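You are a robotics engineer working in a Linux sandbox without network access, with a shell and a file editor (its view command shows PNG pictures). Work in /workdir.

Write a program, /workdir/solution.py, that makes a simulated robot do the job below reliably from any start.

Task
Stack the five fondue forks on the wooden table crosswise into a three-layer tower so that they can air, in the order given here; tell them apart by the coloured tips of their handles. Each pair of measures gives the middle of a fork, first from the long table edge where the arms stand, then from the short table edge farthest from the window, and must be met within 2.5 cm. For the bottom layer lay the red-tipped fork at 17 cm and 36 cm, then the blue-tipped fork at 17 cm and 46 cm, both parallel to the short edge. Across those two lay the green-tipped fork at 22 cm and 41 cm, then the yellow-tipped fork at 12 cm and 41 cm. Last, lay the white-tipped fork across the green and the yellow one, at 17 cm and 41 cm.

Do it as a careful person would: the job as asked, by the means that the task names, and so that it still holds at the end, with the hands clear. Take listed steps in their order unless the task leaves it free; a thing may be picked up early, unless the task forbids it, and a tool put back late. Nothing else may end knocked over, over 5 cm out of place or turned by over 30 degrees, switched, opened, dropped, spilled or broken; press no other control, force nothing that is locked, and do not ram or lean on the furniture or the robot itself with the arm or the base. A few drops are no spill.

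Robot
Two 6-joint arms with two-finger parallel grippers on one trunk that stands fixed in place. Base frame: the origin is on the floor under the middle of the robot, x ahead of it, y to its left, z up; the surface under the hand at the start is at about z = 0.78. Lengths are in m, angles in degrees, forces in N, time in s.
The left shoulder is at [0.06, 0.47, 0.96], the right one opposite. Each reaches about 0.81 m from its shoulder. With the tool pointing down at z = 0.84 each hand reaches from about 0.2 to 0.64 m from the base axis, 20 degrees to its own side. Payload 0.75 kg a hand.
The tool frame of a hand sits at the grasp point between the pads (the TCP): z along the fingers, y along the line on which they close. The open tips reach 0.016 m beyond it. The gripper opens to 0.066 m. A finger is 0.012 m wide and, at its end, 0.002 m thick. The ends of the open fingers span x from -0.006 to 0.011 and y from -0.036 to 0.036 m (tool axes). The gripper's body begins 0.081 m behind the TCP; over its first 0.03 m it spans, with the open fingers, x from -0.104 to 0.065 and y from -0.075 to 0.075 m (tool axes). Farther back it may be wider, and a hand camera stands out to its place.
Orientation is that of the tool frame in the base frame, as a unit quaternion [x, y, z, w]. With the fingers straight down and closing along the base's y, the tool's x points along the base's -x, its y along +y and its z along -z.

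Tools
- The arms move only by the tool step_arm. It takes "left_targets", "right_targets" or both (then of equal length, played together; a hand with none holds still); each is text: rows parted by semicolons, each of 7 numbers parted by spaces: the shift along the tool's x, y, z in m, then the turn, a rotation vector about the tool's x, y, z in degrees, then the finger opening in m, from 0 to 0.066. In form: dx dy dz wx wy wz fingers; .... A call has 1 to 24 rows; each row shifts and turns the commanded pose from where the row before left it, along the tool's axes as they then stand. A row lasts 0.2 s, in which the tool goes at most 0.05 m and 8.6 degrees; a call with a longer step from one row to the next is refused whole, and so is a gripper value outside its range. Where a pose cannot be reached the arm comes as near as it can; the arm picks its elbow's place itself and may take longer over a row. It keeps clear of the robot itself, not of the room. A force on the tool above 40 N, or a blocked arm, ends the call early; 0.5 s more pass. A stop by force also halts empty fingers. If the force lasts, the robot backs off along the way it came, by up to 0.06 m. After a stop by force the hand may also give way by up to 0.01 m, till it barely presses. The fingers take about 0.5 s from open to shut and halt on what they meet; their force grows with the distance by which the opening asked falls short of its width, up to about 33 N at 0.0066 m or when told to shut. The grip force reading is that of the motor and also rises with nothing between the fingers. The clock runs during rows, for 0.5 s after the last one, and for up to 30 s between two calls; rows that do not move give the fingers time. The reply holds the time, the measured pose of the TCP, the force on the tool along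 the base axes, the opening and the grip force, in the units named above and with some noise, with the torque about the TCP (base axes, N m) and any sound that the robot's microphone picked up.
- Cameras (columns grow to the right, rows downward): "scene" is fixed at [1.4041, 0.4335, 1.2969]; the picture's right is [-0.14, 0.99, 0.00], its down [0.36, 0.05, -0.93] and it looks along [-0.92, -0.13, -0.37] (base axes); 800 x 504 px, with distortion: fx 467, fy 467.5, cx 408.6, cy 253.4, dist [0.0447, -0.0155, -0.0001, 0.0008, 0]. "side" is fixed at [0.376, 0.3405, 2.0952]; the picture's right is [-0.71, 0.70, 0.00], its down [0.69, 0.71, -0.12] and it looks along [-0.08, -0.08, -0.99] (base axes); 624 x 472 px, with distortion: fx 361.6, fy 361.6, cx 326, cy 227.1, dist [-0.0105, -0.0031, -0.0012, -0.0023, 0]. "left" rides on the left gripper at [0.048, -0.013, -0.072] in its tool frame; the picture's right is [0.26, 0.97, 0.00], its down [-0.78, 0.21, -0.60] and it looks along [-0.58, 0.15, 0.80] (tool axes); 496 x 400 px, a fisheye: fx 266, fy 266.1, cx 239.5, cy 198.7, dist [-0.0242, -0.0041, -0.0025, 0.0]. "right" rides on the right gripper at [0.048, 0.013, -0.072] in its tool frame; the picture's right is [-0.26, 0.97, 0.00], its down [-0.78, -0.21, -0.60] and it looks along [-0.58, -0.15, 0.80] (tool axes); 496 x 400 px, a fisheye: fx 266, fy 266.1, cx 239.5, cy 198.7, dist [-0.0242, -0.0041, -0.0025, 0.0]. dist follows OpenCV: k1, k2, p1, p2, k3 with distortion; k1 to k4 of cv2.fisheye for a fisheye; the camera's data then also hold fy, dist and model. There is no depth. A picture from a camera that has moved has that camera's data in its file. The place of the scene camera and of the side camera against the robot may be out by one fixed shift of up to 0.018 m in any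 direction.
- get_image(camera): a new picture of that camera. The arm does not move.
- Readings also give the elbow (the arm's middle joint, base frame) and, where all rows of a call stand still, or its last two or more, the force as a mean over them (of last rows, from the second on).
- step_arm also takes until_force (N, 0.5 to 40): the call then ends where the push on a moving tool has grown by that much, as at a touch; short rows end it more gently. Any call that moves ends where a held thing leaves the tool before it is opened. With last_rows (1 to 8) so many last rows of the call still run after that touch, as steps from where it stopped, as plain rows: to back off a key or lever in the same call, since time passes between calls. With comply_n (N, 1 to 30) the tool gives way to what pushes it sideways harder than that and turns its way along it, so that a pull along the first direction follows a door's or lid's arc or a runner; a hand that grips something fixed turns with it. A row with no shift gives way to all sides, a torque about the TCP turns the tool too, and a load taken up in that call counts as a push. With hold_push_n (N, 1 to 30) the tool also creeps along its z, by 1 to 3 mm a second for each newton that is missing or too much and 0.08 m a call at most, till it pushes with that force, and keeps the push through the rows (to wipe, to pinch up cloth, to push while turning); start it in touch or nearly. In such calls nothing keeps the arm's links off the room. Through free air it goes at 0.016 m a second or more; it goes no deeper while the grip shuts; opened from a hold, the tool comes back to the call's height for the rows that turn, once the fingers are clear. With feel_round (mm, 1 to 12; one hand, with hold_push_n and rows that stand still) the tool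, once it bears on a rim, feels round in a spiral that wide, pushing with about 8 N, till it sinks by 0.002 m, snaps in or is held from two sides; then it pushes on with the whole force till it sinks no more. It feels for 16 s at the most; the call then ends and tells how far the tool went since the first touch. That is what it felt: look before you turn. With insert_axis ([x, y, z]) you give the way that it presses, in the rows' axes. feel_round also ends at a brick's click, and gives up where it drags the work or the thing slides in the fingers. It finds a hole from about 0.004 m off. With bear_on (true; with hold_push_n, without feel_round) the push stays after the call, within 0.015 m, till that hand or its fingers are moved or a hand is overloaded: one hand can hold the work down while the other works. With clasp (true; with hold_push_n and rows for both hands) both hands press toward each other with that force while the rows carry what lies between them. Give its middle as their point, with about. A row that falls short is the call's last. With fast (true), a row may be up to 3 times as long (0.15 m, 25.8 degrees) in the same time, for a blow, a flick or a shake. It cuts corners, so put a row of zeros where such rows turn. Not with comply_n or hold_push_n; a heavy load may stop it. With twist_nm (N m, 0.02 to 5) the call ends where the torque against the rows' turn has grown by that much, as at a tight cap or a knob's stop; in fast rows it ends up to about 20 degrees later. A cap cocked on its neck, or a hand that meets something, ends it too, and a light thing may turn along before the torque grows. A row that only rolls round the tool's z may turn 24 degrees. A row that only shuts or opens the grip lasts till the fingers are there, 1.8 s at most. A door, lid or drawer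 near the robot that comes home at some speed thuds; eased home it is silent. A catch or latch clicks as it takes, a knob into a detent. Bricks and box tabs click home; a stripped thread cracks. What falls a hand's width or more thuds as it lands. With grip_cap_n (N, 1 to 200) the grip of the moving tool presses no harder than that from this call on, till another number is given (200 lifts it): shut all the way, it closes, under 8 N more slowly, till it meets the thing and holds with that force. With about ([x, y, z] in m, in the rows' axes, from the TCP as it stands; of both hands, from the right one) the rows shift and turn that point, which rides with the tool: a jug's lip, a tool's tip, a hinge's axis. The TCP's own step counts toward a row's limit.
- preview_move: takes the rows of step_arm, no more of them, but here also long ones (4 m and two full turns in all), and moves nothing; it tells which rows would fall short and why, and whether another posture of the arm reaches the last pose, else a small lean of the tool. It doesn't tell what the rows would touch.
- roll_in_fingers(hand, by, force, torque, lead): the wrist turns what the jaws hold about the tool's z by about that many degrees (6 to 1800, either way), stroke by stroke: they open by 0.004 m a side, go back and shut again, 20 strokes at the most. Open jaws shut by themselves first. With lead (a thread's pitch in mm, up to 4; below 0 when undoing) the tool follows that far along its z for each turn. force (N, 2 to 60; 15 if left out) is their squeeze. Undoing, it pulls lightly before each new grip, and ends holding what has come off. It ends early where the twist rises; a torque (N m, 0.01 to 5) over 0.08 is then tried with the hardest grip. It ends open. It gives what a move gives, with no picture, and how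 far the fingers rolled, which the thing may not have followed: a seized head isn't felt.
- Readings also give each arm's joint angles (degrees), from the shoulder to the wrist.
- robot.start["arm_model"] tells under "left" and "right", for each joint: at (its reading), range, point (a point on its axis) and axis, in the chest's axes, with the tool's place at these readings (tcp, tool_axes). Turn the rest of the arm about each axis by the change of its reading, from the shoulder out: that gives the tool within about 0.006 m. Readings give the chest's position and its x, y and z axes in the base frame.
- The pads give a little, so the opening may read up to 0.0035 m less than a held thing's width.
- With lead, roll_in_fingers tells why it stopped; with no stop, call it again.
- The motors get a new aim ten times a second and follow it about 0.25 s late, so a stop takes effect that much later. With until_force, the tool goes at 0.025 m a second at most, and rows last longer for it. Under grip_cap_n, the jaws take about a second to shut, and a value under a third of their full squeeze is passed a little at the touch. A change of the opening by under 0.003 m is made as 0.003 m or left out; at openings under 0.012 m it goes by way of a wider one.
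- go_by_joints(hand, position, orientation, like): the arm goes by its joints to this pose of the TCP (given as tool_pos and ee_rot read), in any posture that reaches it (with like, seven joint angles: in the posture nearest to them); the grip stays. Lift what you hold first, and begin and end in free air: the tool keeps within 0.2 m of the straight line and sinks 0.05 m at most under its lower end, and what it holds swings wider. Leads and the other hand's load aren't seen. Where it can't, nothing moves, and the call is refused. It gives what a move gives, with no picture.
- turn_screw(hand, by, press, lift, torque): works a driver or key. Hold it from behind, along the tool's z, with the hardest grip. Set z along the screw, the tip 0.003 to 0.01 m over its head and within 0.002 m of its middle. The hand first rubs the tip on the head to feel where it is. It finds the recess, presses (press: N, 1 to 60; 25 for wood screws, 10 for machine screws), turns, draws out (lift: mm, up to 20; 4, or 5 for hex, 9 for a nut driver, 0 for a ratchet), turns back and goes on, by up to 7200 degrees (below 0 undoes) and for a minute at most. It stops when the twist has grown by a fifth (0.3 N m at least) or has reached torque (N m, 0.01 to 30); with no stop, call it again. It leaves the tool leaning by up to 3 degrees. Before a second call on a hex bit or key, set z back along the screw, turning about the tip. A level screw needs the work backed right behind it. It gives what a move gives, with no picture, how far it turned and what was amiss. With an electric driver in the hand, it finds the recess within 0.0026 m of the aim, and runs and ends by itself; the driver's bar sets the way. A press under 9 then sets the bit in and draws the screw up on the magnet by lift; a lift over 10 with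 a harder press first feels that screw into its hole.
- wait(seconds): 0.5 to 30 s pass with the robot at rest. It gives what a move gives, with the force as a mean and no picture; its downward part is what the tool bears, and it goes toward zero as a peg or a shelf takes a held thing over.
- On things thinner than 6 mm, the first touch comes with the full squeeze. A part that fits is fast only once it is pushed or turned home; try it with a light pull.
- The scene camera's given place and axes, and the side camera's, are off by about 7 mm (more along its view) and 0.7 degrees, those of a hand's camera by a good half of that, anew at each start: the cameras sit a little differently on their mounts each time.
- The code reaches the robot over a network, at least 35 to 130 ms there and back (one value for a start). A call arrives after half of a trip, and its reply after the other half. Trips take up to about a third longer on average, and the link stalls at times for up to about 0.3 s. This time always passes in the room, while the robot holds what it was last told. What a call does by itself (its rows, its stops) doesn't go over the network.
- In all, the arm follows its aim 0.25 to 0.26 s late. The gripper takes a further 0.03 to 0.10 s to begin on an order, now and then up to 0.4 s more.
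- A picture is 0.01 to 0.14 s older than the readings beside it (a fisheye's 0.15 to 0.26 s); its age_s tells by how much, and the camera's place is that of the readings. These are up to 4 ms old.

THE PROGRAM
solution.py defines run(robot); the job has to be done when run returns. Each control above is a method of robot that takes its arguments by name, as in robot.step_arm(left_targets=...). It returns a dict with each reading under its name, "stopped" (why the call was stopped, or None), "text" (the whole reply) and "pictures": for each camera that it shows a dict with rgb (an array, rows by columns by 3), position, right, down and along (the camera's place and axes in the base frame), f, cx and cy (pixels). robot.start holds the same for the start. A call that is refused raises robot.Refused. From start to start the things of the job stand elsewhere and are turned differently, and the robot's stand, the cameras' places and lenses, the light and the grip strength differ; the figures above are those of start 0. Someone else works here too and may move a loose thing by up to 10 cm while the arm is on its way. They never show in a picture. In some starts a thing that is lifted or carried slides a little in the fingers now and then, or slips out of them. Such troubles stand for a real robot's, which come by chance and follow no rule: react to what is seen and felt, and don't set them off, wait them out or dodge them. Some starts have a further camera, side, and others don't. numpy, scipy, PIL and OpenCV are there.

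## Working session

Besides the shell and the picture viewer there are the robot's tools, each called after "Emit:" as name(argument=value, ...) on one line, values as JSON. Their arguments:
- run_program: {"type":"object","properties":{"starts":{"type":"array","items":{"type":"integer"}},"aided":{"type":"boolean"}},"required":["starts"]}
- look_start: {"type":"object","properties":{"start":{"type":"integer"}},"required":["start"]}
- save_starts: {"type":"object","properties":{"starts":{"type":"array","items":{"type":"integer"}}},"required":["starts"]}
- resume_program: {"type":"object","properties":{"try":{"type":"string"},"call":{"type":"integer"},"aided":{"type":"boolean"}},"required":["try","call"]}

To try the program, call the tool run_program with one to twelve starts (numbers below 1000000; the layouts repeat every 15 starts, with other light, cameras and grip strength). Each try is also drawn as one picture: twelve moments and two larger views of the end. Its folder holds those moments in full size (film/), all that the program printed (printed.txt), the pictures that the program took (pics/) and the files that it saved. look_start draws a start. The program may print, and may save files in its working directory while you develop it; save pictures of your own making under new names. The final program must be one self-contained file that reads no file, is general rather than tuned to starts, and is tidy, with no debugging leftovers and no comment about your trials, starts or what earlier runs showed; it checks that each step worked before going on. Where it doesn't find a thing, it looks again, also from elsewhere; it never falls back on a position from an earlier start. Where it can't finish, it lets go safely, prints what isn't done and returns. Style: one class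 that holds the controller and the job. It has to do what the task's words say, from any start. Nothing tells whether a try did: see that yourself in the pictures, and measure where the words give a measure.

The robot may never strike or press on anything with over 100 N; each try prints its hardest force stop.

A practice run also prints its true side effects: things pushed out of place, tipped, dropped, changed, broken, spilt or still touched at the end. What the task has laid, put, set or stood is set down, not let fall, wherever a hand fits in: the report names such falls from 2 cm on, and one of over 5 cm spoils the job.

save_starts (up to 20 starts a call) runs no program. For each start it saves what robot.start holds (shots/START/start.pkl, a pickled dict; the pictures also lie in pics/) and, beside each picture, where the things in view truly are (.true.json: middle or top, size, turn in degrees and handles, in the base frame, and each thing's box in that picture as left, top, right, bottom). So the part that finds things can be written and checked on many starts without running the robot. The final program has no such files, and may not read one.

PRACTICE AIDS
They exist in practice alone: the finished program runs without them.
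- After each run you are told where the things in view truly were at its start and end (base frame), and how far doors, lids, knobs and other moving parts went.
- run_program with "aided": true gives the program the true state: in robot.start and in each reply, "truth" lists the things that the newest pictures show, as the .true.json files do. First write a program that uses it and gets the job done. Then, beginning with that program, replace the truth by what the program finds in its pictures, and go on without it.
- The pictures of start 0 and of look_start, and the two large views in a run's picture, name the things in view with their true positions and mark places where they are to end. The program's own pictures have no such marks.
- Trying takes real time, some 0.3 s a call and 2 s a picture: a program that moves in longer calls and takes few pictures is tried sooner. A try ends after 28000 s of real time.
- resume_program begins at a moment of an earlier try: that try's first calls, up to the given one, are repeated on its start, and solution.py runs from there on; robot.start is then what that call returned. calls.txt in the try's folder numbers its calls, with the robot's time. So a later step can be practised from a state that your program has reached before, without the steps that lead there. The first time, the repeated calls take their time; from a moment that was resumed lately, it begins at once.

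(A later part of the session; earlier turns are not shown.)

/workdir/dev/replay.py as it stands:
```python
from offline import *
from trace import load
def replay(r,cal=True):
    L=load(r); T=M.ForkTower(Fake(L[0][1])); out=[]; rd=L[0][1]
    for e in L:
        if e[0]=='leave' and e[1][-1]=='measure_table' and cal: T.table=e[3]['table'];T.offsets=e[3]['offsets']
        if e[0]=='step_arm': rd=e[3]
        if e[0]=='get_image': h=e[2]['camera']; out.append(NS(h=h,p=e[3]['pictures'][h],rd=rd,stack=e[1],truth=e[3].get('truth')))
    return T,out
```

```bash
cd /workdir; cp dev/main.py solution.py; cp dev/main.py dev/main_v6.py; python -c "import solution" && echo ok; cat dev/score.py
```

```text
ok
# summary of debug runs: events and final errors
from bench import *
import glob
np.set_printoptions(precision=1,suppress=True,linewidth=200)
for d in sorted(sum((glob.glob(f'/workdir/runs/{a}*') for a in sys.argv[1:]),[])):
    run=os.path.basename(d); L=load(run); last,c=initial(int(run.split('start')[1])); ev=[]; t=0; fmax=0; oor=0
    for e in L[1:]:
        if e[0] in('step_arm','wait'):
            t=e[3]['time_s']; h=list(e[2])[0].split('_')[0]
            if e[3]['stopped']: ev.append('STOP@%.0f'%t)
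            if 'out of reach' in e[3]['text']: ev.append('OOR@%.0f:%s'%(t,e[1][-2]))
            if h in('left','right') and 'travel' not in e[1] and e[3][h+'_ft_force'][2]>fmax: fmax=e[3][h+'_ft_force'][2]
        if e[0]=='truth': assign(last,e[2])
        if e[0]=='get_image': assign(last,e[3].get('truth'))
        if e[0]=='enter' and e[1][-1] in('search','free_place'): ev.append(e[1][-1][:4]+':'+e[2][0][0])
        if e[0]=='leave':
            n=e[1][-1]
            if n=='take': ev.append('T' if e[2] else 'miss@%.0f'%t)
            if n=='in_hand': ev.append('None' if e[2] is None else '%.0f'%(e[2]*1000))
            if n=='inspect': ev.append('L%d |'%e[3]['laid'])
            if n=='measure_table': tb=e[3]['table']
    G={k:c+v[:2] for k,v in M.STEPS.items()}
    print(run,'table',((tb[:2]-c)*1000).round(0),tb[2].round(1),'Fz',fmax,'err',*[((last[k]['centre'][:2]-G[k])*1000).round().astype(int) for k in COL]); print('    ',*ev)
```

Emit:
run_program(starts=[1005,1006,1007,1008,1009,1010,1011,1012,1013,1014,1015,1016])

```text
start 1005: the program ran to its end; ended at 311 s after 203 calls; force stops 0; side effects: none; picture: runs/011_start1005/film.png
truly, at the start (base frame, m): fondue fork middle [0.386, 0.159, 0.785], turned 0.0 degrees; table edge top [0.39, 0.4, 0.78], turned 0.0 degrees; fondue fork middle [0.352, 0.209, 0.785], turned 0.0 degrees; fondue fork middle [0.435, -0.252, 0.785], turned 90.0 degrees; fondue fork middle [0.553, -0.308, 0.785], turned 90.0 degrees; fondue fork middle [0.363, 0.373, 0.785], turned 0.0 degrees; kitchen scale tare button middle [0.574, 0.045, 0.799], slid to -0.0 (shut 0.0, open 0.002); chicory leaf middle [0.546, 0.316, 0.785], turned -89.0 degrees; chicory leaf middle [0.6, 0.318, 0.785], turned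 -91.0 degrees; kitchen scale middle [0.66, 0.1, 0.789], turned -90.0 degrees
truly, at the end (base frame, m): fondue fork middle [0.421, -0.095, 0.785], turned 0.0 degrees; table edge top [0.39, 0.4, 0.78], turned 0.0 degrees; fondue fork middle [0.422, 0.008, 0.785], turned -1.0 degrees; fondue fork middle [0.472, -0.04, 0.789], turned 90.0 degrees; fondue fork middle [0.374, -0.038, 0.795], turned 90.0 degrees; fondue fork middle [0.422, -0.042, 0.796], turned 0.0 degrees; chicory leaf middle [0.546, 0.316, 0.785], turned -89.0 degrees; chicory leaf middle [0.541, 0.443, 0.785], turned -90.0 degrees; chicory leaf middle [0.6, 0.318, 0.785], turned -91.0 degrees; chicory leaf middle [0.602, 0.442, 0.785], turned -91.0 degrees; flake roller crank middle [0.684, -0.39, 0.882], turned to -0.0 degrees (shut 0.0, open 360.0); apple ring middle [0.672, 0.365, 0.784], turned -96.0 degrees; apple ring middle [0.672, 0.276, 0.784], turned -97.0 degrees; apple ring middle [0.673, 0.454, 0.784], turned -114.0 degrees; kitchen scale tare button middle [0.574, 0.045, 0.799], slid to -0.0 (shut 0.0, open 0.002)
truly, parts that move: kitchen scale tare button slides from 0 (shut) to 2 (open) mm: -0 at the start, -0 to -0 on the way, -0 at the end; flake roller crank turns from 0 (shut) to 360 (open) degrees: -0 at the start, -0 to -0 on the way, -0 at the end
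Stopped with the red-tipped fork: stopped in row 9 (left hand): the held thing left the tool; the commanded pose is now the measured one
The tower stands.

start 1006: the program ran to its end; ended at 300 s after 194 calls; force stops 0; side effects: none; picture: runs/011_start1006/film.png
truly, at the start (base frame, m): fondue fork middle [0.376, 0.069, 0.785], turned 0.0 degrees; table edge top [0.39, 0.35, 0.78], turned 0.0 degrees; fondue fork middle [0.359, 0.166, 0.785], turned 0.0 degrees; fondue fork middle [0.432, -0.391, 0.785], turned 90.0 degrees; fondue fork middle [0.558, -0.352, 0.785], turned 90.0 degrees; fondue fork middle [0.391, 0.217, 0.785], turned 0.0 degrees; kitchen scale tare button middle [0.574, -0.005, 0.799], slid to -0.0 (shut 0.0, open 0.002); chicory leaf middle [0.546, 0.266, 0.785], turned -89.0 degrees; kitchen scale middle [0.66, 0.05, 0.789], turned -90.0 degrees; chicory leaf middle [0.6, 0.268, 0.785], turned -91.0 degrees; flake roller crank middle [0.684, -0.44, 0.882], turned to -0.0 degrees (shut 0.0, open 360.0); apple ring middle [0.672, 0.226, 0.784], turned -97.0 degrees
truly, at the end (base frame, m): fondue fork middle [0.419, -0.144, 0.785], turned 0.0 degrees; table edge top [0.39, 0.35, 0.78], turned 0.0 degrees; fondue fork middle [0.422, -0.046, 0.785], turned 0.0 degrees; fondue fork middle [0.469, -0.091, 0.789], turned 89.0 degrees; fondue fork middle [0.37, -0.093, 0.795], turned 89.0 degrees; fondue fork middle [0.42, -0.096, 0.796], turned 0.0 degrees; chicory leaf middle [0.541, 0.393, 0.785], turned -90.0 degrees; chicory leaf middle [0.546, 0.266, 0.785], turned -89.0 degrees; chicory leaf middle [0.602, 0.392, 0.785], turned -91.0 degrees; chicory leaf middle [0.6, 0.268, 0.785], turned -91.0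 degrees; flake roller crank middle [0.684, -0.44, 0.882], turned to -0.0 degrees (shut 0.0, open 360.0); apple ring middle [0.672, 0.315, 0.784], turned -96.0 degrees; apple ring middle [0.673, 0.404, 0.784], turned -114.0 degrees; apple ring middle [0.672, 0.226, 0.784], turned -97.0 degrees; small baking sheet middle [0.64, 0.58, 0.789], turned 90.0 degrees
truly, parts that move: kitchen scale tare button slides from 0 (shut) to 2 (open) mm: -0 at the start, -0 to -0 on the way, -0 at the end; flake roller crank turns from 0 (shut) to 360 (open) degrees: -0 at the start, -0 to -0 on the way, -0 at the end
The tower stands.

start 1007: the program ran to its end; ended at 284 s after 190 calls; force stops 0; side effects: none; picture: runs/011_start1007/film.png
truly, at the start (base frame, m): fondue fork middle [0.349, 0.18, 0.785], turned 0.0 degrees; table edge top [0.39, 0.4, 0.78], turned 0.0 degrees; fondue fork middle [0.409, 0.211, 0.785], turned 0.0 degrees; fondue fork middle [0.434, -0.346, 0.785], turned 90.0 degrees; fondue fork middle [0.514, -0.356, 0.785], turned 90.0 degrees; fondue fork middle [0.387, 0.321, 0.785], turned 0.0 degrees; kitchen scale tare button middle [0.574, 0.045, 0.799], slid to -0.0 (shut 0.0, open 0.002); chicory leaf middle [0.546, 0.316, 0.785], turned -89.0 degrees; flake roller crank middle [0.684, -0.39, 0.882], turned to -0.0 degrees (shut 0.0, open 360.0); kitchen scale middle [0.66, 0.1, 0.789], turned -90.0 degrees; chicory leaf middle [0.6, 0.318, 0.785], turned -91.0 degrees; apple ring middle [0.672, 0.276, 0.784], turned -97.0 degrees
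truly, at the end (base frame, m): fondue fork middle [0.424, -0.093, 0.785], turned 0.0 degrees; table edge top [0.39, 0.4, 0.78], turned 0.0 degrees; fondue fork middle [0.423, 0.01, 0.785], turned -1.0 degrees; fondue fork middle [0.473, -0.038, 0.789], turned 90.0 degrees; fondue fork middle [0.372, -0.039, 0.795], turned 90.0 degrees; fondue fork middle [0.423, -0.042, 0.796], turned -1.0 degrees; chicory leaf middle [0.546, 0.316, 0.785], turned -89.0 degrees; chicory leaf middle [0.541, 0.443, 0.785], turned -90.0 degrees; chicory leaf middle [0.6, 0.318, 0.785], turned -91.0 degrees; chicory leaf middle [0.602, 0.442, 0.785], turned -91.0 degrees; flake roller crank middle [0.684, -0.39, 0.882], turned to -0.0 degrees (shut 0.0, open 360.0); apple ring middle [0.672, 0.365, 0.784], turned -96.0 degrees; apple ring middle [0.672, 0.276, 0.784], turned -97.0 degrees; apple ring middle [0.673, 0.454, 0.784], turned -114.0 degrees
truly, parts that move: kitchen scale tare button slides from 0 (shut) to 2 (open) mm: -0 at the start, -0 to -0 on the way, -0 at the end; flake roller crank turns from 0 (shut) to 360 (open) degrees: -0 at the start, -0 to -0 on the way, -0 at the end
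The tower stands.

start 1008: the program ran to its end; ended at 549 s after 367 calls; force stops 0; side effects: none; picture: runs/011_start1008/film.png
truly, at the start (base frame, m): fondue fork middle [0.381, 0.12, 0.785], turned 0.0 degrees; table edge top [0.39, 0.35, 0.78], turned 0.0 degrees; fondue fork middle [0.389, 0.207, 0.785], turned 0.0 degrees; fondue fork middle [0.475, -0.334, 0.785], turned 90.0 degrees; fondue fork middle [0.531, -0.353, 0.785], turned 90.0 degrees; fondue fork middle [0.354, 0.257, 0.785], turned 0.0 degrees; kitchen scale tare button middle [0.574, -0.005, 0.799], slid to -0.0 (shut 0.0, open 0.002); chicory leaf middle [0.546, 0.266, 0.785], turned -89.0 degrees; kitchen scale middle [0.66, 0.05, 0.789], turned -90.0 degrees; chicory leaf middle [0.6, 0.268, 0.785], turned -91.0 degrees; flake roller crank middle [0.684, -0.44, 0.882], turned to -0.0 degrees (shut 0.0, open 360.0); apple ring middle [0.672, 0.226, 0.784], turned -97.0 degrees
truly, at the end (base frame, m): fondue fork middle [0.415, -0.143, 0.785], turned 0.0 degrees; table edge top [0.39, 0.35, 0.78], turned 0.0 degrees; fondue fork middle [0.424, -0.045, 0.785], turned 0.0 degrees; fondue fork middle [0.465, -0.095, 0.786], turned 90.0 degrees; fondue fork middle [0.368, -0.093, 0.795], turned 90.0 degrees; fondue fork middle [0.423, -0.093, 0.798], turned 0.0 degrees; chicory leaf middle [0.541, 0.393, 0.785], turned -90.0 degrees; chicory leaf middle [0.546, 0.266, 0.785], turned -89.0 degrees; chicory leaf middle [0.602, 0.392, 0.785], turned -91.0 degrees; chicory leaf middle [0.6, 0.268, 0.785], turned -91.0 degrees; flake roller crank middle [0.684, -0.44, 0.882], turned to -0.0 degrees (shut 0.0, open 360.0); apple ring middle [0.672, 0.315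, 0.784], turned -96.0 degrees; apple ring middle [0.673, 0.404, 0.784], turned -114.0 degrees; apple ring middle [0.672, 0.226, 0.784], turned -97.0 degrees; small baking sheet middle [0.64, 0.58, 0.789], turned 90.0 degrees
truly, parts that move: kitchen scale tare button slides from 0 (shut) to 2 (open) mm: -0 at the start, -0 to -0 on the way, -0 at the end; flake roller crank turns from 0 (shut) to 360 (open) degrees: -0 at the start, -0 to -0 on the way, -0 at the end
Stopped with the green-tipped fork: stopped in row 9 (right hand): the held thing left the tool; the commanded pose is now the measured one
The tower stands.

start 1009: the program ran to its end; ended at 300 s after 200 calls; force stops 0; side effects: none; picture: runs/011_start1009/film.png
truly, at the start (base frame, m): fondue fork middle [0.345, 0.095, 0.785], turned 0.0 degrees; table edge top [0.39, 0.4, 0.78], turned 0.0 degrees; fondue fork middle [0.352, 0.224, 0.785], turned 0.0 degrees; fondue fork middle [0.378, -0.261, 0.785], turned 90.0 degrees; fondue fork middle [0.457, -0.288, 0.785], turned 90.0 degrees; fondue fork middle [0.378, 0.261, 0.785], turned 0.0 degrees; kitchen scale tare button middle [0.574, 0.045, 0.799], slid to -0.0 (shut 0.0, open 0.002); chicory leaf middle [0.546, 0.316, 0.785], turned -89.0 degrees; kitchen scale middle [0.66, 0.1, 0.789], turned -90.0 degrees; chicory leaf middle [0.6, 0.318, 0.785], turned -91.0 degrees; flake roller crank middle [0.684, -0.39, 0.882], turned to -0.0 degrees (shut 0.0, open 360.0); apple ring middle [0.672, 0.276, 0.784], turned -97.0 degrees; chicory leaf middle [0.541, 0.443, 0.785], turned -90.0 degrees
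truly, at the end (base frame, m): fondue fork middle [0.424, -0.094, 0.785], turned 0.0 degrees; table edge top [0.39, 0.4, 0.78], turned 0.0 degrees; fondue fork middle [0.424, 0.012, 0.785], turned 1.0 degrees; fondue fork middle [0.469, -0.044, 0.789], turned 90.0 degrees; fondue fork middle [0.371, -0.043, 0.795], turned 89.0 degrees; fondue fork middle [0.424, -0.039, 0.796], turned 1.0 degrees; chicory leaf middle [0.546, 0.316, 0.785], turned -89.0 degrees; chicory leaf middle [0.541, 0.443, 0.785], turned -90.0 degrees; chicory leaf middle [0.6, 0.318, 0.785], turned -91.0 degrees; chicory leaf middle [0.602, 0.442, 0.785], turned -91.0 degrees; flake roller crank middle [0.684, -0.39, 0.882], turned to -0.0 degrees (shut 0.0, open 360.0); apple ring middle [0.672, 0.365, 0.784], turned -96.0 degrees; apple ring middle [0.672, 0.276, 0.784], turned -97.0 degrees; apple ring middle [0.673, 0.454, 0.784], turned -114.0 degrees
truly, parts that move: kitchen scale tare button slides from 0 (shut) to 2 (open) mm: -0 at the start, -0 to -0 on the way, -0 at the end; flake roller crank turns from 0 (shut) to 360 (open) degrees: -0 at the start, -0 to -0 on the way, -0 at the end
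The tower stands.

start 1010: the program ran to its end; ended at 330 s after 221 calls; force stops 0; side effects: none; picture: runs/011_start1010/film.png
truly, at the start (base frame, m): fondue fork middle [0.354, 0.26, 0.785], turned 0.0 degrees; table edge top [0.39, 0.45, 0.78], turned 0.0 degrees; fondue fork middle [0.359, 0.297, 0.785], turned 0.0 degrees; fondue fork middle [0.376, -0.314, 0.785], turned 90.0 degrees; fondue fork middle [0.422, -0.279, 0.785], turned 90.0 degrees; fondue fork middle [0.387, 0.434, 0.785], turned 0.0 degrees; kitchen scale tare button middle [0.574, 0.095, 0.799], slid to -0.0 (shut 0.0, open 0.002); chicory leaf middle [0.546, 0.366, 0.785], turned -89.0 degrees; kitchen scale middle [0.66, 0.15, 0.789], turned -90.0 degrees; chicory leaf middle [0.6, 0.368, 0.785], turned -91.0 degrees; apple ring middle [0.672, 0.326, 0.784], turned -97.0 degrees; chicory leaf middle [0.541, 0.493, 0.785], turned -90.0 degrees; flake roller crank middle [0.684, -0.34, 0.882], turned to -0.0 degrees (shut 0.0, open 360.0); apple ring middle [0.672, 0.415, 0.784], turned -96.0 degrees; chicory leaf middle [0.602, 0.492, 0.785], turned -91.0 degrees
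truly, at the end (base frame, m): fondue fork middle [0.423, -0.041, 0.785], turned 0.0 degrees; table edge top [0.39, 0.45, 0.78], turned 0.0 degrees; fondue fork middle [0.423, 0.058, 0.785], turned -1.0 degrees; fondue fork middle [0.472, 0.012, 0.786], turned 90.0 degrees; fondue fork middle [0.371, 0.013, 0.795], turned 90.0 degrees; fondue fork middle [0.423, 0.008, 0.798], turned -1.0 degrees; chicory leaf middle [0.546, 0.366, 0.785], turned -89.0 degrees; chicory leaf middle [0.541, 0.493, 0.785], turned -90.0 degrees; chicory leaf middle [0.6, 0.368, 0.785], turned -91.0 degrees; chicory leaf middle [0.602, 0.492, 0.785], turned -91.0 degrees; flake roller crank middle [0.684, -0.34, 0.882], turned to -0.0 degrees (shut 0.0, open 360.0); apple ring middle [0.672, 0.326, 0.784], turned -97.0 degrees; kitchen scale tare button middle [0.574, 0.095, 0.799], slid to -0.0 (shut 0.0, open 0.002); apple ring middle [0.672, 0.415, 0.784], turned -96.0 degrees; apple ring middle [0.673, 0.504, 0.784], turned -114.0 degrees; kitchen scale middle [0.66, 0.15, 0.789], turned -90.0 degrees
truly, parts that move: kitchen scale tare button slides from 0 (shut) to 2 (open) mm: -0 at the start, -0 to -0 on the way, -0 at the end; flake roller crank turns from 0 (shut) to 360 (open) degrees: -0 at the start, -0 to -0 on the way, -0 at the end
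Stopped with the green-tipped fork: stopped in row 7 (right hand): the held thing left the tool; the commanded pose is now the measured one
Stopped with the green-tipped fork: stopped in row 7 (right hand): the held thing left the tool; the commanded pose is now the measured one
The tower stands.

start 1011: the program ran to its end; ended at 273 s after 180 calls; force stops 0; side effects: none; picture: runs/011_start1011/film.png
truly, at the start (base frame, m): fondue fork middle [0.339, 0.194, 0.785], turned 0.0 degrees; table edge top [0.34, 0.4, 0.78], turned 0.0 degrees; fondue fork middle [0.326, 0.221, 0.785], turned 0.0 degrees; fondue fork middle [0.373, -0.263, 0.785], turned 90.0 degrees; fondue fork middle [0.498, -0.267, 0.785], turned 90.0 degrees; fondue fork middle [0.315, 0.36, 0.785], turned 0.0 degrees; kitchen scale tare button middle [0.524, 0.045, 0.799], slid to -0.0 (shut 0.0, open 0.002); chicory leaf middle [0.496, 0.316, 0.785], turned -89.0 degrees; kitchen scale middle [0.61, 0.1, 0.789], turned -90.0 degrees; chicory leaf middle [0.55, 0.318, 0.785], turned -91.0 degrees; apple ring middle [0.622, 0.276, 0.784], turned -97.0 degrees; chicory leaf middle [0.491, 0.443, 0.785], turned -90.0 degrees; flake roller crank middle [0.634, -0.39, 0.882], turned to -0.0 degrees (shut 0.0, open 360.0); apple ring middle [0.622, 0.365, 0.784], turned -96.0 degrees; chicory leaf middle [0.552, 0.442, 0.785], turned -91.0 degrees
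truly, at the end (base frame, m): fondue fork middle [0.373, -0.092, 0.785], turned 0.0 degrees; table edge top [0.34, 0.4, 0.78], turned 0.0 degrees; fondue fork middle [0.372, 0.009, 0.785], turned 0.0 degrees; fondue fork middle [0.415, -0.038, 0.789], turned 90.0 degrees; fondue fork middle [0.315, -0.04, 0.795], turned 90.0 degrees; fondue fork middle [0.371, -0.044, 0.796], turned 0.0 degrees; chicory leaf middle [0.496, 0.316, 0.785], turned -89.0 degrees; chicory leaf middle [0.491, 0.443, 0.785], turned -90.0 degrees; chicory leaf middle [0.55, 0.318, 0.785], turned -91.0 degrees; chicory leaf middle [0.552, 0.442, 0.785], turned -91.0 degrees; flake roller crank middle [0.634, -0.39, 0.882], turned to -0.0 degrees (shut 0.0, open 360.0); apple ring middle [0.622, 0.365, 0.784], turned -96.0 degrees; apple ring middle [0.622, 0.276, 0.784], turned -97.0 degrees; apple ring middle [0.623, 0.454, 0.784], turned -114.0 degrees; kitchen scale tare button middle [0.524, 0.045, 0.799], slid to -0.0 (shut 0.0, open 0.002); kitchen scale middle [0.61, 0.1, 0.789], turned -90.0 degrees
truly, parts that move: kitchen scale tare button slides from 0 (shut) to 2 (open) mm: -0 at the start, -0 to -0 on the way, -0 at the end; flake roller crank turns from 0 (shut) to 360 (open) degrees: -0 at the start, -0 to -0 on the way, -0 at the end
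The tower stands.

start 1012: the program ran to its end; ended at 286 s after 179 calls; force stops 0; side effects: none; picture: runs/011_start1012/film.png
truly, at the start (base frame, m): fondue fork middle [0.364, 0.176, 0.785], turned 0.0 degrees; table edge top [0.39, 0.4, 0.78], turned 0.0 degrees; fondue fork middle [0.386, 0.268, 0.785], turned 0.0 degrees; fondue fork middle [0.411, -0.361, 0.785], turned 90.0 degrees; fondue fork middle [0.469, -0.349, 0.785], turned 90.0 degrees; fondue fork middle [0.345, 0.318, 0.785], turned 0.0 degrees; kitchen scale tare button middle [0.574, 0.045, 0.799], slid to -0.0 (shut 0.0, open 0.002); chicory leaf middle [0.546, 0.316, 0.785], turned -89.0 degrees; kitchen scale middle [0.66, 0.1, 0.789], turned -90.0 degrees; chicory leaf middle [0.6, 0.318, 0.785], turned -91.0 degrees; apple ring middle [0.672, 0.276, 0.784], turned -97.0 degrees
truly, at the end (base frame, m): fondue fork middle [0.421, -0.095, 0.785], turned -1.0 degrees; table edge top [0.39, 0.4, 0.78], turned 0.0 degrees; fondue fork middle [0.421, 0.011, 0.785], turned -1.0 degrees; fondue fork middle [0.467, -0.039, 0.789], turned 90.0 degrees; fondue fork middle [0.367, -0.038, 0.795], turned 90.0 degrees; fondue fork middle [0.423, -0.042, 0.796], turned -1.0 degrees; chicory leaf middle [0.546, 0.316, 0.785], turned -89.0 degrees; chicory leaf middle [0.541, 0.443, 0.785], turned -90.0 degrees; chicory leaf middle [0.6, 0.318, 0.785], turned -91.0 degrees; chicory leaf middle [0.602, 0.442, 0.785], turned -91.0 degrees; flake roller crank middle [0.684, -0.39, 0.882], turned to -0.0 degrees (shut 0.0, open 360.0); apple ring middle [0.672, 0.365, 0.784], turned -96.0 degrees; apple ring middle [0.672, 0.276, 0.784], turned -97.0 degrees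; apple ring middle [0.673, 0.454, 0.784], turned -114.0 degrees
truly, parts that move: kitchen scale tare button slides from 0 (shut) to 2 (open) mm: -0 at the start, -0 to -0 on the way, -0 at the end; flake roller crank turns from 0 (shut) to 360 (open) degrees: -0 at the start, -0 to -0 on the way, -0 at the end
The tower stands.

start 1013: the program ran to its end; ended at 312 s after 197 calls; force stops 0; side effects: none; picture: runs/011_start1013/film.png
truly, at the start (base frame, m): fondue fork middle [0.334, 0.108, 0.785], turned 0.0 degrees; table edge top [0.39, 0.4, 0.78], turned 0.0 degrees; fondue fork middle [0.351, 0.223, 0.785], turned 0.0 degrees; fondue fork middle [0.536, -0.317, 0.785], turned 90.0 degrees; fondue fork middle [0.562, -0.35, 0.785], turned 90.0 degrees; fondue fork middle [0.339, 0.311, 0.785], turned 0.0 degrees; kitchen scale tare button middle [0.574, 0.045, 0.799], slid to -0.0 (shut 0.0, open 0.002); flake roller crank middle [0.684, -0.39, 0.882], turned to -0.0 degrees (shut 0.0, open 360.0); kitchen scale middle [0.66, 0.1, 0.789], turned -90.0 degrees; chicory leaf middle [0.546, 0.316, 0.785], turned -89.0 degrees
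truly, at the end (base frame, m): fondue fork middle [0.423, -0.097, 0.785], turned -1.0 degrees; table edge top [0.39, 0.4, 0.78], turned 0.0 degrees; fondue fork middle [0.422, 0.008, 0.785], turned 0.0 degrees; fondue fork middle [0.472, -0.038, 0.789], turned 89.0 degrees; fondue fork middle [0.37, -0.041, 0.795], turned 89.0 degrees; fondue fork middle [0.421, -0.044, 0.796], turned -1.0 degrees; chicory leaf middle [0.546, 0.316, 0.785], turned -89.0 degrees; chicory leaf middle [0.541, 0.443, 0.785], turned -90.0 degrees; chicory leaf middle [0.6, 0.318, 0.785], turned -91.0 degrees; chicory leaf middle [0.602, 0.442, 0.785], turned -91.0 degrees; flake roller crank middle [0.684, -0.39, 0.882], turned to -0.0 degrees (shut 0.0, open 360.0); apple ring middle [0.672, 0.365, 0.784], turned -96.0 degrees; apple ring middle [0.672, 0.276, 0.784], turned -97.0 degrees; apple ring middle [0.673, 0.454, 0.784], turned -114.0 degrees
truly, parts that move: kitchen scale tare button slides from 0 (shut) to 2 (open) mm: -0 at the start, -0 to -0 on the way, -0 at the end; flake roller crank turns from 0 (shut) to 360 (open) degrees: -0 at the start, -0 to -0 on the way, -0 at the end
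The tower stands.

start 1014: the program ran to its end; ended at 322 s after 205 calls; force stops 0; side effects: none; picture: runs/011_start1014/film.png
truly, at the start (base frame, m): fondue fork middle [0.405, 0.191, 0.785], turned 0.0 degrees; table edge top [0.44, 0.45, 0.78], turned 0.0 degrees; fondue fork middle [0.433, 0.262, 0.785], turned 0.0 degrees; fondue fork middle [0.495, -0.27, 0.785], turned 90.0 degrees; fondue fork middle [0.55, -0.216, 0.785], turned 90.0 degrees; fondue fork middle [0.438, 0.308, 0.785], turned 0.0 degrees; kitchen scale tare button middle [0.624, 0.095, 0.799], slid to -0.0 (shut 0.0, open 0.002); chicory leaf middle [0.596, 0.366, 0.785], turned -89.0 degrees; chicory leaf middle [0.65, 0.368, 0.785], turned -91.0 degrees; kitchen scale middle [0.71, 0.15, 0.789], turned -90.0 degrees; chicory leaf middle [0.591, 0.493, 0.785], turned -90.0 degrees; apple ring middle [0.722, 0.326, 0.784], turned -97.0 degrees
truly, at the end (base frame, m): fondue fork middle [0.473, -0.039, 0.785], turned -1.0 degrees; table edge top [0.44, 0.45, 0.78], turned 0.0 degrees; fondue fork middle [0.475, 0.064, 0.785], turned -1.0 degrees; fondue fork middle [0.522, 0.009, 0.789], turned 90.0 degrees; fondue fork middle [0.42, 0.011, 0.795], turned 90.0 degrees; fondue fork middle [0.476, 0.01, 0.796], turned -1.0 degrees; chicory leaf middle [0.596, 0.366, 0.785], turned -89.0 degrees; chicory leaf middle [0.591, 0.493, 0.785], turned -90.0 degrees; chicory leaf middle [0.65, 0.368, 0.785], turned -91.0 degrees; chicory leaf middle [0.652, 0.492, 0.785], turned -91.0 degrees; flake roller crank middle [0.734, -0.34, 0.882], turned to -0.0 degrees (shut 0.0, open 360.0)
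truly, parts that move: kitchen scale tare button slides from 0 (shut) to 2 (open) mm: -0 at the start, -0 to -0 on the way, -0 at the end; flake roller crank turns from 0 (shut) to 360 (open) degrees: -0 at the start, -0 to -0 on the way, -0 at the end
The tower stands.

start 1015: the program ran to its end; ended at 300 s after 192 calls; force stops 0; side effects: none; picture: runs/011_start1015/film.png
truly, at the start (base frame, m): fondue fork middle [0.391, 0.218, 0.785], turned 0.0 degrees; table edge top [0.39, 0.45, 0.78], turned 0.0 degrees; fondue fork middle [0.417, 0.242, 0.785], turned 0.0 degrees; fondue fork middle [0.459, -0.286, 0.785], turned 90.0 degrees; fondue fork middle [0.549, -0.287, 0.785], turned 90.0 degrees; fondue fork middle [0.424, 0.275, 0.785], turned 0.0 degrees; kitchen scale tare button middle [0.574, 0.095, 0.799], slid to -0.0 (shut 0.0, open 0.002); chicory leaf middle [0.546, 0.366, 0.785], turned -89.0 degrees; kitchen scale middle [0.66, 0.15, 0.789], turned -90.0 degrees; chicory leaf middle [0.6, 0.368, 0.785], turned -91.0 degrees; flake roller crank middle [0.684, -0.34, 0.882], turned to -0.0 degrees (shut 0.0, open 360.0); apple ring middle [0.672, 0.326, 0.784], turned -97.0 degrees; chicory leaf middle [0.541, 0.493, 0.785], turned -90.0 degrees; apple ring middle [0.672, 0.415, 0.784], turned -96.0 degrees; chicory leaf middle [0.602, 0.492, 0.785], turned -91.0 degrees; muesli bowl middle [0.78, -0.288, 0.808], turned 180.0 degrees
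truly, at the end (base frame, m): fondue fork middle [0.422, -0.042, 0.785], turned 1.0 degrees; table edge top [0.39, 0.45, 0.78], turned 0.0 degrees; fondue fork middle [0.42, 0.059, 0.785], turned 0.0 degrees; fondue fork middle [0.47, 0.011, 0.789], turned 90.0 degrees; fondue fork middle [0.368, 0.011, 0.795], turned 90.0 degrees; fondue fork middle [0.421, 0.007, 0.796], turned 0.0 degrees; chicory leaf middle [0.546, 0.366, 0.785], turned -89.0 degrees; chicory leaf middle [0.541, 0.493, 0.785], turned -90.0 degrees; chicory leaf middle [0.6, 0.368, 0.785], turned -91.0 degrees; chicory leaf middle [0.602, 0.492, 0.785], turned -91.0 degrees; flake roller crank middle [0.684, -0.34, 0.882], turned to -0.0 degrees (shut 0.0, open 360.0); apple ring middle [0.672, 0.326, 0.784], turned -97.0 degrees; apple ring middle [0.672, 0.415, 0.784], turned -96.0 degrees; kitchen scale tare button middle [0.574, 0.095, 0.799], slid to -0.0 (shut 0.0, open 0.002); apple ring middle [0.673, 0.504, 0.784], turned -114.0 degrees
truly, parts that move: kitchen scale tare button slides from 0 (shut) to 2 (open) mm: -0 at the start, -0 to -0 on the way, -0 at the end; flake roller crank turns from 0 (shut) to 360 (open) degrees: -0 at the start, -0 to -0 on the way, -0 at the end
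The tower stands.

start 1016: the program ran to its end; ended at 280 s after 188 calls; force stops 0; side effects: none; picture: runs/011_start1016/film.png
truly, at the start (base frame, m): fondue fork middle [0.387, 0.12, 0.785], turned 0.0 degrees; table edge top [0.44, 0.4, 0.78], turned 0.0 degrees; fondue fork middle [0.437, 0.253, 0.785], turned 0.0 degrees; fondue fork middle [0.471, -0.311, 0.785], turned 90.0 degrees; fondue fork middle [0.623, -0.264, 0.785], turned 90.0 degrees; fondue fork middle [0.411, 0.318, 0.785], turned 0.0 degrees; kitchen scale tare button middle [0.624, 0.045, 0.799], slid to -0.0 (shut 0.0, open 0.002); chicory leaf middle [0.596, 0.316, 0.785], turned -89.0 degrees; chicory leaf middle [0.65, 0.318, 0.785], turned -91.0 degrees
truly, at the end (base frame, m): fondue fork middle [0.477, -0.085, 0.785], turned 1.0 degrees; table edge top [0.44, 0.4, 0.78], turned 0.0 degrees; fondue fork middle [0.475, 0.014, 0.785], turned 0.0 degrees; fondue fork middle [0.518, -0.04, 0.789], turned 90.0 degrees; fondue fork middle [0.416, -0.038, 0.795], turned 90.0 degrees; fondue fork middle [0.476, -0.037, 0.796], turned 0.0 degrees; chicory leaf middle [0.596, 0.316, 0.785], turned -89.0 degrees; chicory leaf middle [0.591, 0.443, 0.785], turned -90.0 degrees; chicory leaf middle [0.65, 0.318, 0.785], turned -91.0 degrees; chicory leaf middle [0.652, 0.442, 0.785], turned -91.0 degrees; flake roller crank middle [0.734, -0.39, 0.882], turned to -0.0 degrees (shut 0.0, open 360.0)
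truly, parts that move: kitchen scale tare button slides from 0 (shut) to 2 (open) mm: -0 at the start, -0 to -0 on the way, -0 at the end; flake roller crank turns from 0 (shut) to 360 (open) degrees: -0 at the start, -0 to -0 on the way, -0 at the end
The tower stands.
```

View /workdir/runs/011_start1008/film.png

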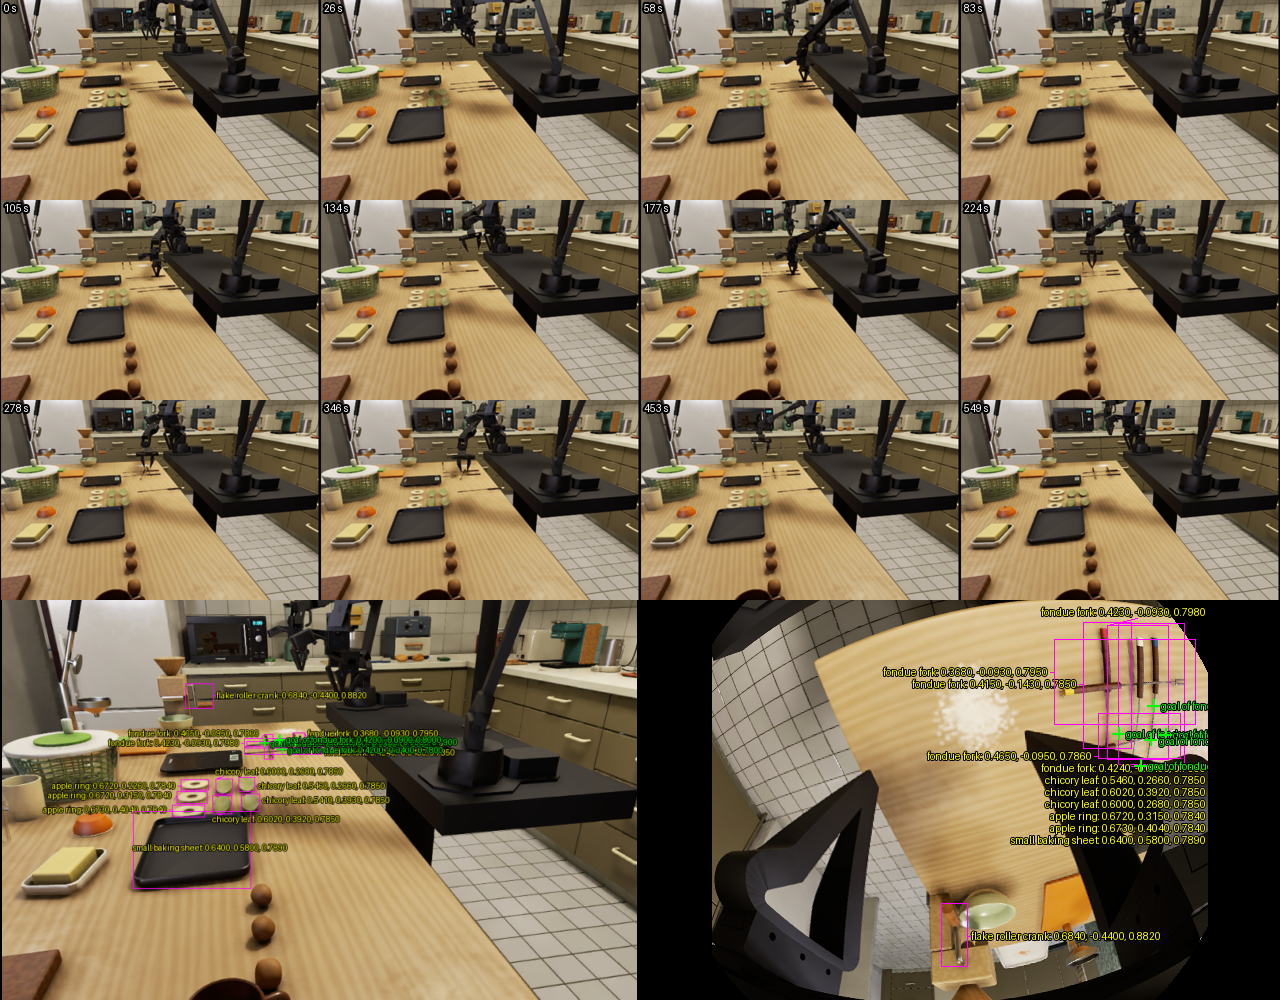

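```bash
cd /workdir/runs; ls 011_start1008 011_start1008/film; ls 011_start1008/pics | wc -l; cat 011_start1008/calls.txt | cut -c1-110 | sed -n 1,12p; cat ../dev/bench.py; cat ../dev/common.py
```

```text
011_start1008:
calls.txt
film
film.png
pics
printed.txt
solution.py

011_start1008/film:
00_0s.png
01_26s.png
02_58s.png
03_83s.png
04_105s.png
05_134s.png
06_177s.png
07_224s.png
08_278s.png
09_346s.png
10_453s.png
11_549s.png
112
1 3.0 s step_arm
2 4.3 s step_arm
3 8.1 s step_arm
4 8.2 s get_image
5 10.1 s step_arm
6 10.2 s get_image
7 13.9 s step_arm
8 14.0 s get_image
9 17.6 s step_arm
10 17.7 s get_image
11 19.8 s step_arm
12 19.9 s get_image
from replay import *
from det2 import logpics
from common import truth
import itertools, os, multiprocessing as mp, cv2
cv2.setNumThreads(1)
COL=M.ORDER
def Z(T,v): return T.pose(v.h)[2] if v.rd[v.h+'_opening']<0.015 else M.LYING
def HH(T,view,v):
    H={}
    for h in T.handles(view,Z(T,v)):
        f=T.fork_at(h,max(Z(T,v),v.forks[h.colour]['centre'][2]))
        if f and min(f.middle[:2]-T.table[:2])>0.01: H.setdefault(h.colour,h)
    return H
def initial(s):
    F,c=truth(s%15)
    return dict(zip(['red','blue','white','green','yellow'],sorted([t for t in F if t['yaw']==0],key=lambda t:t['centre'][1])+sorted([t for t in F if t['yaw']!=0],key=lambda t:t['centre'][0]))),c
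def assign(last,tr):
    F=[t for t in tr or [] if 'fork' in t['name']]
    best=min(itertools.combinations(COL,len(F)),key=lambda cs:sum(min(0.1,np.linalg.norm(np.subtract(f['centre'],last[c]['centre']))) for c,f in zip(cs,F)))
    last.update(zip(best,F)); return dict(last)
def dataset(run):
    s=int(run.split('start')[1]); last,c=initial(s)
    if run.startswith('004'):
        st,P=logpics(f'../runs/{run}/log.pkl'); T=M.ForkTower(Fake(st))
        use=[('right','site1 1.00'),('right','site1 0.83'),('right','site0 0.83'),('right','site4 1.00'),('right','site4 0.83'),('left','site0 1.00'),('left','site3 1.00'),('left','site3 0.83')]
        for k,(hh,tg) in enumerate(use):
            h,tag,p,tr,rd=[x for x in P if x[0]==hh and x[1]==tg][0]
            v=viewof(T,h,p,rd); v.edges=[T.edge_rays(v,e,0.2 if k==0 else 0.05) for e in(0,1)]; T.surveys.append(v); T.adjust()
        V=[NS(h=h,p=p,rd=rd,truth=tr,stack=[tag]) for h,tag,p,tr,rd in P]
    else: T,V=replay(run)
    for v in V: v.forks=assign(last,v.truth)
    T.surveys=[]
    return T,V
def cached(run):
    f=f'/workdir/dev/cache/{run}.pkl'; os.makedirs('/workdir/dev/cache',exist_ok=True)
    if not os.path.exists(f):
        T,V=dataset(run); pickle.dump((T.robot.start,T.table,T.offsets,V),open(f,'wb'))
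    st,tb,of,V=pickle.load(open(f,'rb')); T=M.ForkTower(Fake(st)); T.table,T.offsets=tb,of
    return T,V
def one(run):
    T,V=cached(run); out=[]
    for k,v in enumerate(V,1):
        view=viewof(T,v.h,v.p,v.rd); H=HH(T,view,v); held=v.rd[v.h+'_opening']<0.015
        for c,t in v.forks.items():
            a=T.along(t['yaw']); mid=np.array(t['centre'])
            f=T.fork_at(H[c],mid[2]) if c in H else None
            if f is not None and abs(T.wrap(f.yaw-t['yaw']))>90 and not (abs(t['yaw'])<20 or abs(t['yaw']-90)<20): a=-a
            pts=mid+np.linspace(-0.125,-0.065,13)[:,None,None]*a+np.array([-0.008,0,0.008])[:,None]*np.cross([0,0,1],a)
            vis=np.isfinite(T.sample(view,pts)).all() if not held else mid[2]>0.81; d=np.linalg.norm(pts[6,1]-view.eye)
            e=None if f is None else ((f.middle-mid)@a*1000,((f.middle-0.07*T.along(f.yaw))-(mid-0.07*a))@np.cross([0,0,1],a)*1000,(f.yaw-t['yaw']+90)%180-90)
            out.append((run,k,c,vis,d,e,held))
    return out
if __name__=='__main__':
    runs=sys.argv[1:] or open('/workdir/dev/runs.txt').read().split()
    with mp.Pool(2) as p: R=sum(p.map(one,runs,1),[])
    pickle.dump(R,open('bench.pkl','wb'))
    for lo,hi in((0,.14),(.14,.22),(.22,.32),(.32,.45)):
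        S=[r for r in R if r[3] and lo<=r[4]<hi]; E=np.array([r[5] for r in S if r[5] is not None]).reshape(-1,3)
        print(lo,hi,'found %d/%d'%(len(E),len(S)),'p50',np.percentile(abs(E),50,axis=0).round(1),'p95',np.percentile(abs(E),95,axis=0).round(1),{c:sum(r[2]==c and r[5] is None for r in S) for c in COL})
    print('missed',[(r[0][:3]+r[0][9:],r[1],r[2][0]) for r in R if r[3] and r[4]<.22 and r[5] is None][:60])
    print('wrong',[(r[0][:3]+r[0][9:],r[1],r[2][0],int(r[3]),round(float(r[4]),2),np.round(r[5]).astype(int).tolist()) for r in R if r[5] is not None and (not r[6] or r[3]) and (np.hypot(*r[5][:2])>12+40*r[4] or abs(r[5][2])>5)][:40])
import numpy as np, cv2, json, glob, pickle
from scipy.spatial.transform import Rotation as Rot
def camR(p): 
    M=np.array([p['right'],p['down'],p['along']],float).T
    u,_,vt=np.linalg.svd(M); return u@vt
def proj(p,P,R=None,t=None):
    R=camR(p) if R is None else R; t=np.array(p['position']) if t is None else t
    X=(np.atleast_2d(P)-t)@R
    d=np.array(p['dist'])
    if p['model']=='fisheye':
        r=np.hypot(X[:,0],X[:,1]); th=np.arctan2(r,X[:,2]); t2=th*th
        td=th*(1+t2*(d[0]+t2*(d[1]+t2*(d[2]+t2*d[3]))))
        s=td/np.maximum(r,1e-9); x=X[:,0]*s;y=X[:,1]*s
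    else:
        a=X[:,0]/X[:,2];b=X[:,1]/X[:,2];r2=a*a+b*b
        k=1+r2*(d[0]+r2*(d[1]+r2*d[4]))
        x=a*k+2*d[2]*a*b+d[3]*(r2+2*a*a); y=b*k+d[2]*(r2+2*b*b)+2*d[3]*a*b
    return np.c_[p['cx']+p['f']*x,p['cy']+p['fy']*y]
def truth(s):
    seen={}
    for f in sorted(glob.glob(f'/workdir/shots/{s}/pics/*.true.json')):
        for t in json.load(open(f))['things']:
            seen.setdefault((t['name'],tuple(t.get('centre',t.get('top')))),t)
    forks=[t for k,t in seen.items() if 'fork' in k[0]]
    tb=[t for k,t in seen.items() if 'table' in k[0]][0]
    return forks,np.array([tb['top'][0]-0.14,tb['top'][1]-0.85])
def start(s): return pickle.load(open(f'/workdir/shots/{s}/start.pkl','rb'))
def ortho(p,x0,x1,y0,y1,res,z=0.785,R=None,t=None):
    xs=np.arange(x1,x0,-res); ys=np.arange(y1,y0,-res)
    X,Y=np.meshgrid(xs,ys,indexing='ij')
    uv=proj(p,np.c_[X.ravel(),Y.ravel(),np.full(X.size,z)],R,t).reshape(*X.shape,2).astype(np.float32)
    return cv2.remap(p['rgb'],uv[...,0],uv[...,1],cv2.INTER_CUBIC)
```

```bash
cd /workdir/runs/011_start1008; ls pics | grep -v json | tr '\n' ' '; echo; grep get_image calls.txt | tr '\n' ';' | sed 's/ s get_image//g'; cat ../../dev/mont.py
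```

```text
000_left.png 000_right.png 000_scene.png 000_side.png 005_right.png 007_right.png 010_right.png 012_right.png 015_right.png 019_left.png 021_left.png 024_left.png 026_left.png 029_left.png 034_left.png 050_left.png 066_right.png 071_right.png 092_right.png 108_right.png 111_left.png 116_left.png 131_left.png 150_left.png 153_right.png 158_right.png 172_right.png 187_right.png 189_right.png 193_right.png 207_right.png 220_right.png 222_right.png 224_right.png 229_right.png 243_right.png 257_right.png 259_right.png 263_right.png 278_right.png 280_right.png 285_right.png 298_right.png 311_right.png 314_right.png 318_right.png 331_right.png 344_right.png 346_right.png 351_right.png 364_right.png 378_right.png 381_left.png 386_left.png 398_left.png 412_left.png 
4 8.2;6 10.2;8 14.0;10 17.7;12 19.9;15 25.8;17 29.4;19 31.6;21 33.8;23 40.9;27 46.0;40 64.0;53 85.8;57 90.7;74 114.0;87 134.4;90 140.4;94 145.4;107 164.2;123 188.6;126 196.4;130 201.4;143 220.7;156 239.4;158 242.7;162 247.6;174 266.3;186 283.5;188 285.7;190 288.0;194 292.9;207 313.2;220 332.7;222 334.8;226 339.7;240 359.6;242 362.0;246 366.9;258 385.0;271 404.2;273 407.1;277 411.9;289 429.7;302 448.2;304 451.5;308 456.4;321 476.3;334 494.5;337 500.6;341 505.5;353 524.2;366 544.8;import sys,cv2,numpy as np,os
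out=sys.argv[1]; ncol=int(sys.argv[2]); sc=float(sys.argv[3]); fs=sys.argv[4:]
ims=[]
for f in fs:
    im=cv2.imread(f); im=cv2.resize(im,(int(496*sc),int(400*sc)),interpolation=cv2.INTER_CUBIC if sc>1 else cv2.INTER_AREA)
    cv2.putText(im,os.path.basename(f),(5,15),0,0.5,(255,0,255),1); ims.append(im)
while len(ims)%ncol: ims.append(ims[0]*0)
cv2.imwrite(out,np.vstack([np.hstack(ims[i:i+ncol]) for i in range(0,len(ims),ncol)]))
```

```bash
cd /workdir/runs/011_start1008/pics; python /workdir/dev/mont.py /workdir/v/o.png 4 0.75 150_left.png 153_right.png 158_right.png 172_right.png 187_right.png 189_right.png 193_right.png 207_right.png 220_right.png 222_right.png 224_right.png 229_right.png 243_right.png 257_right.png 259_right.png 263_right.png 278_right.png 280_right.png 285_right.png 298_right.png
```

```text
(no output)
```

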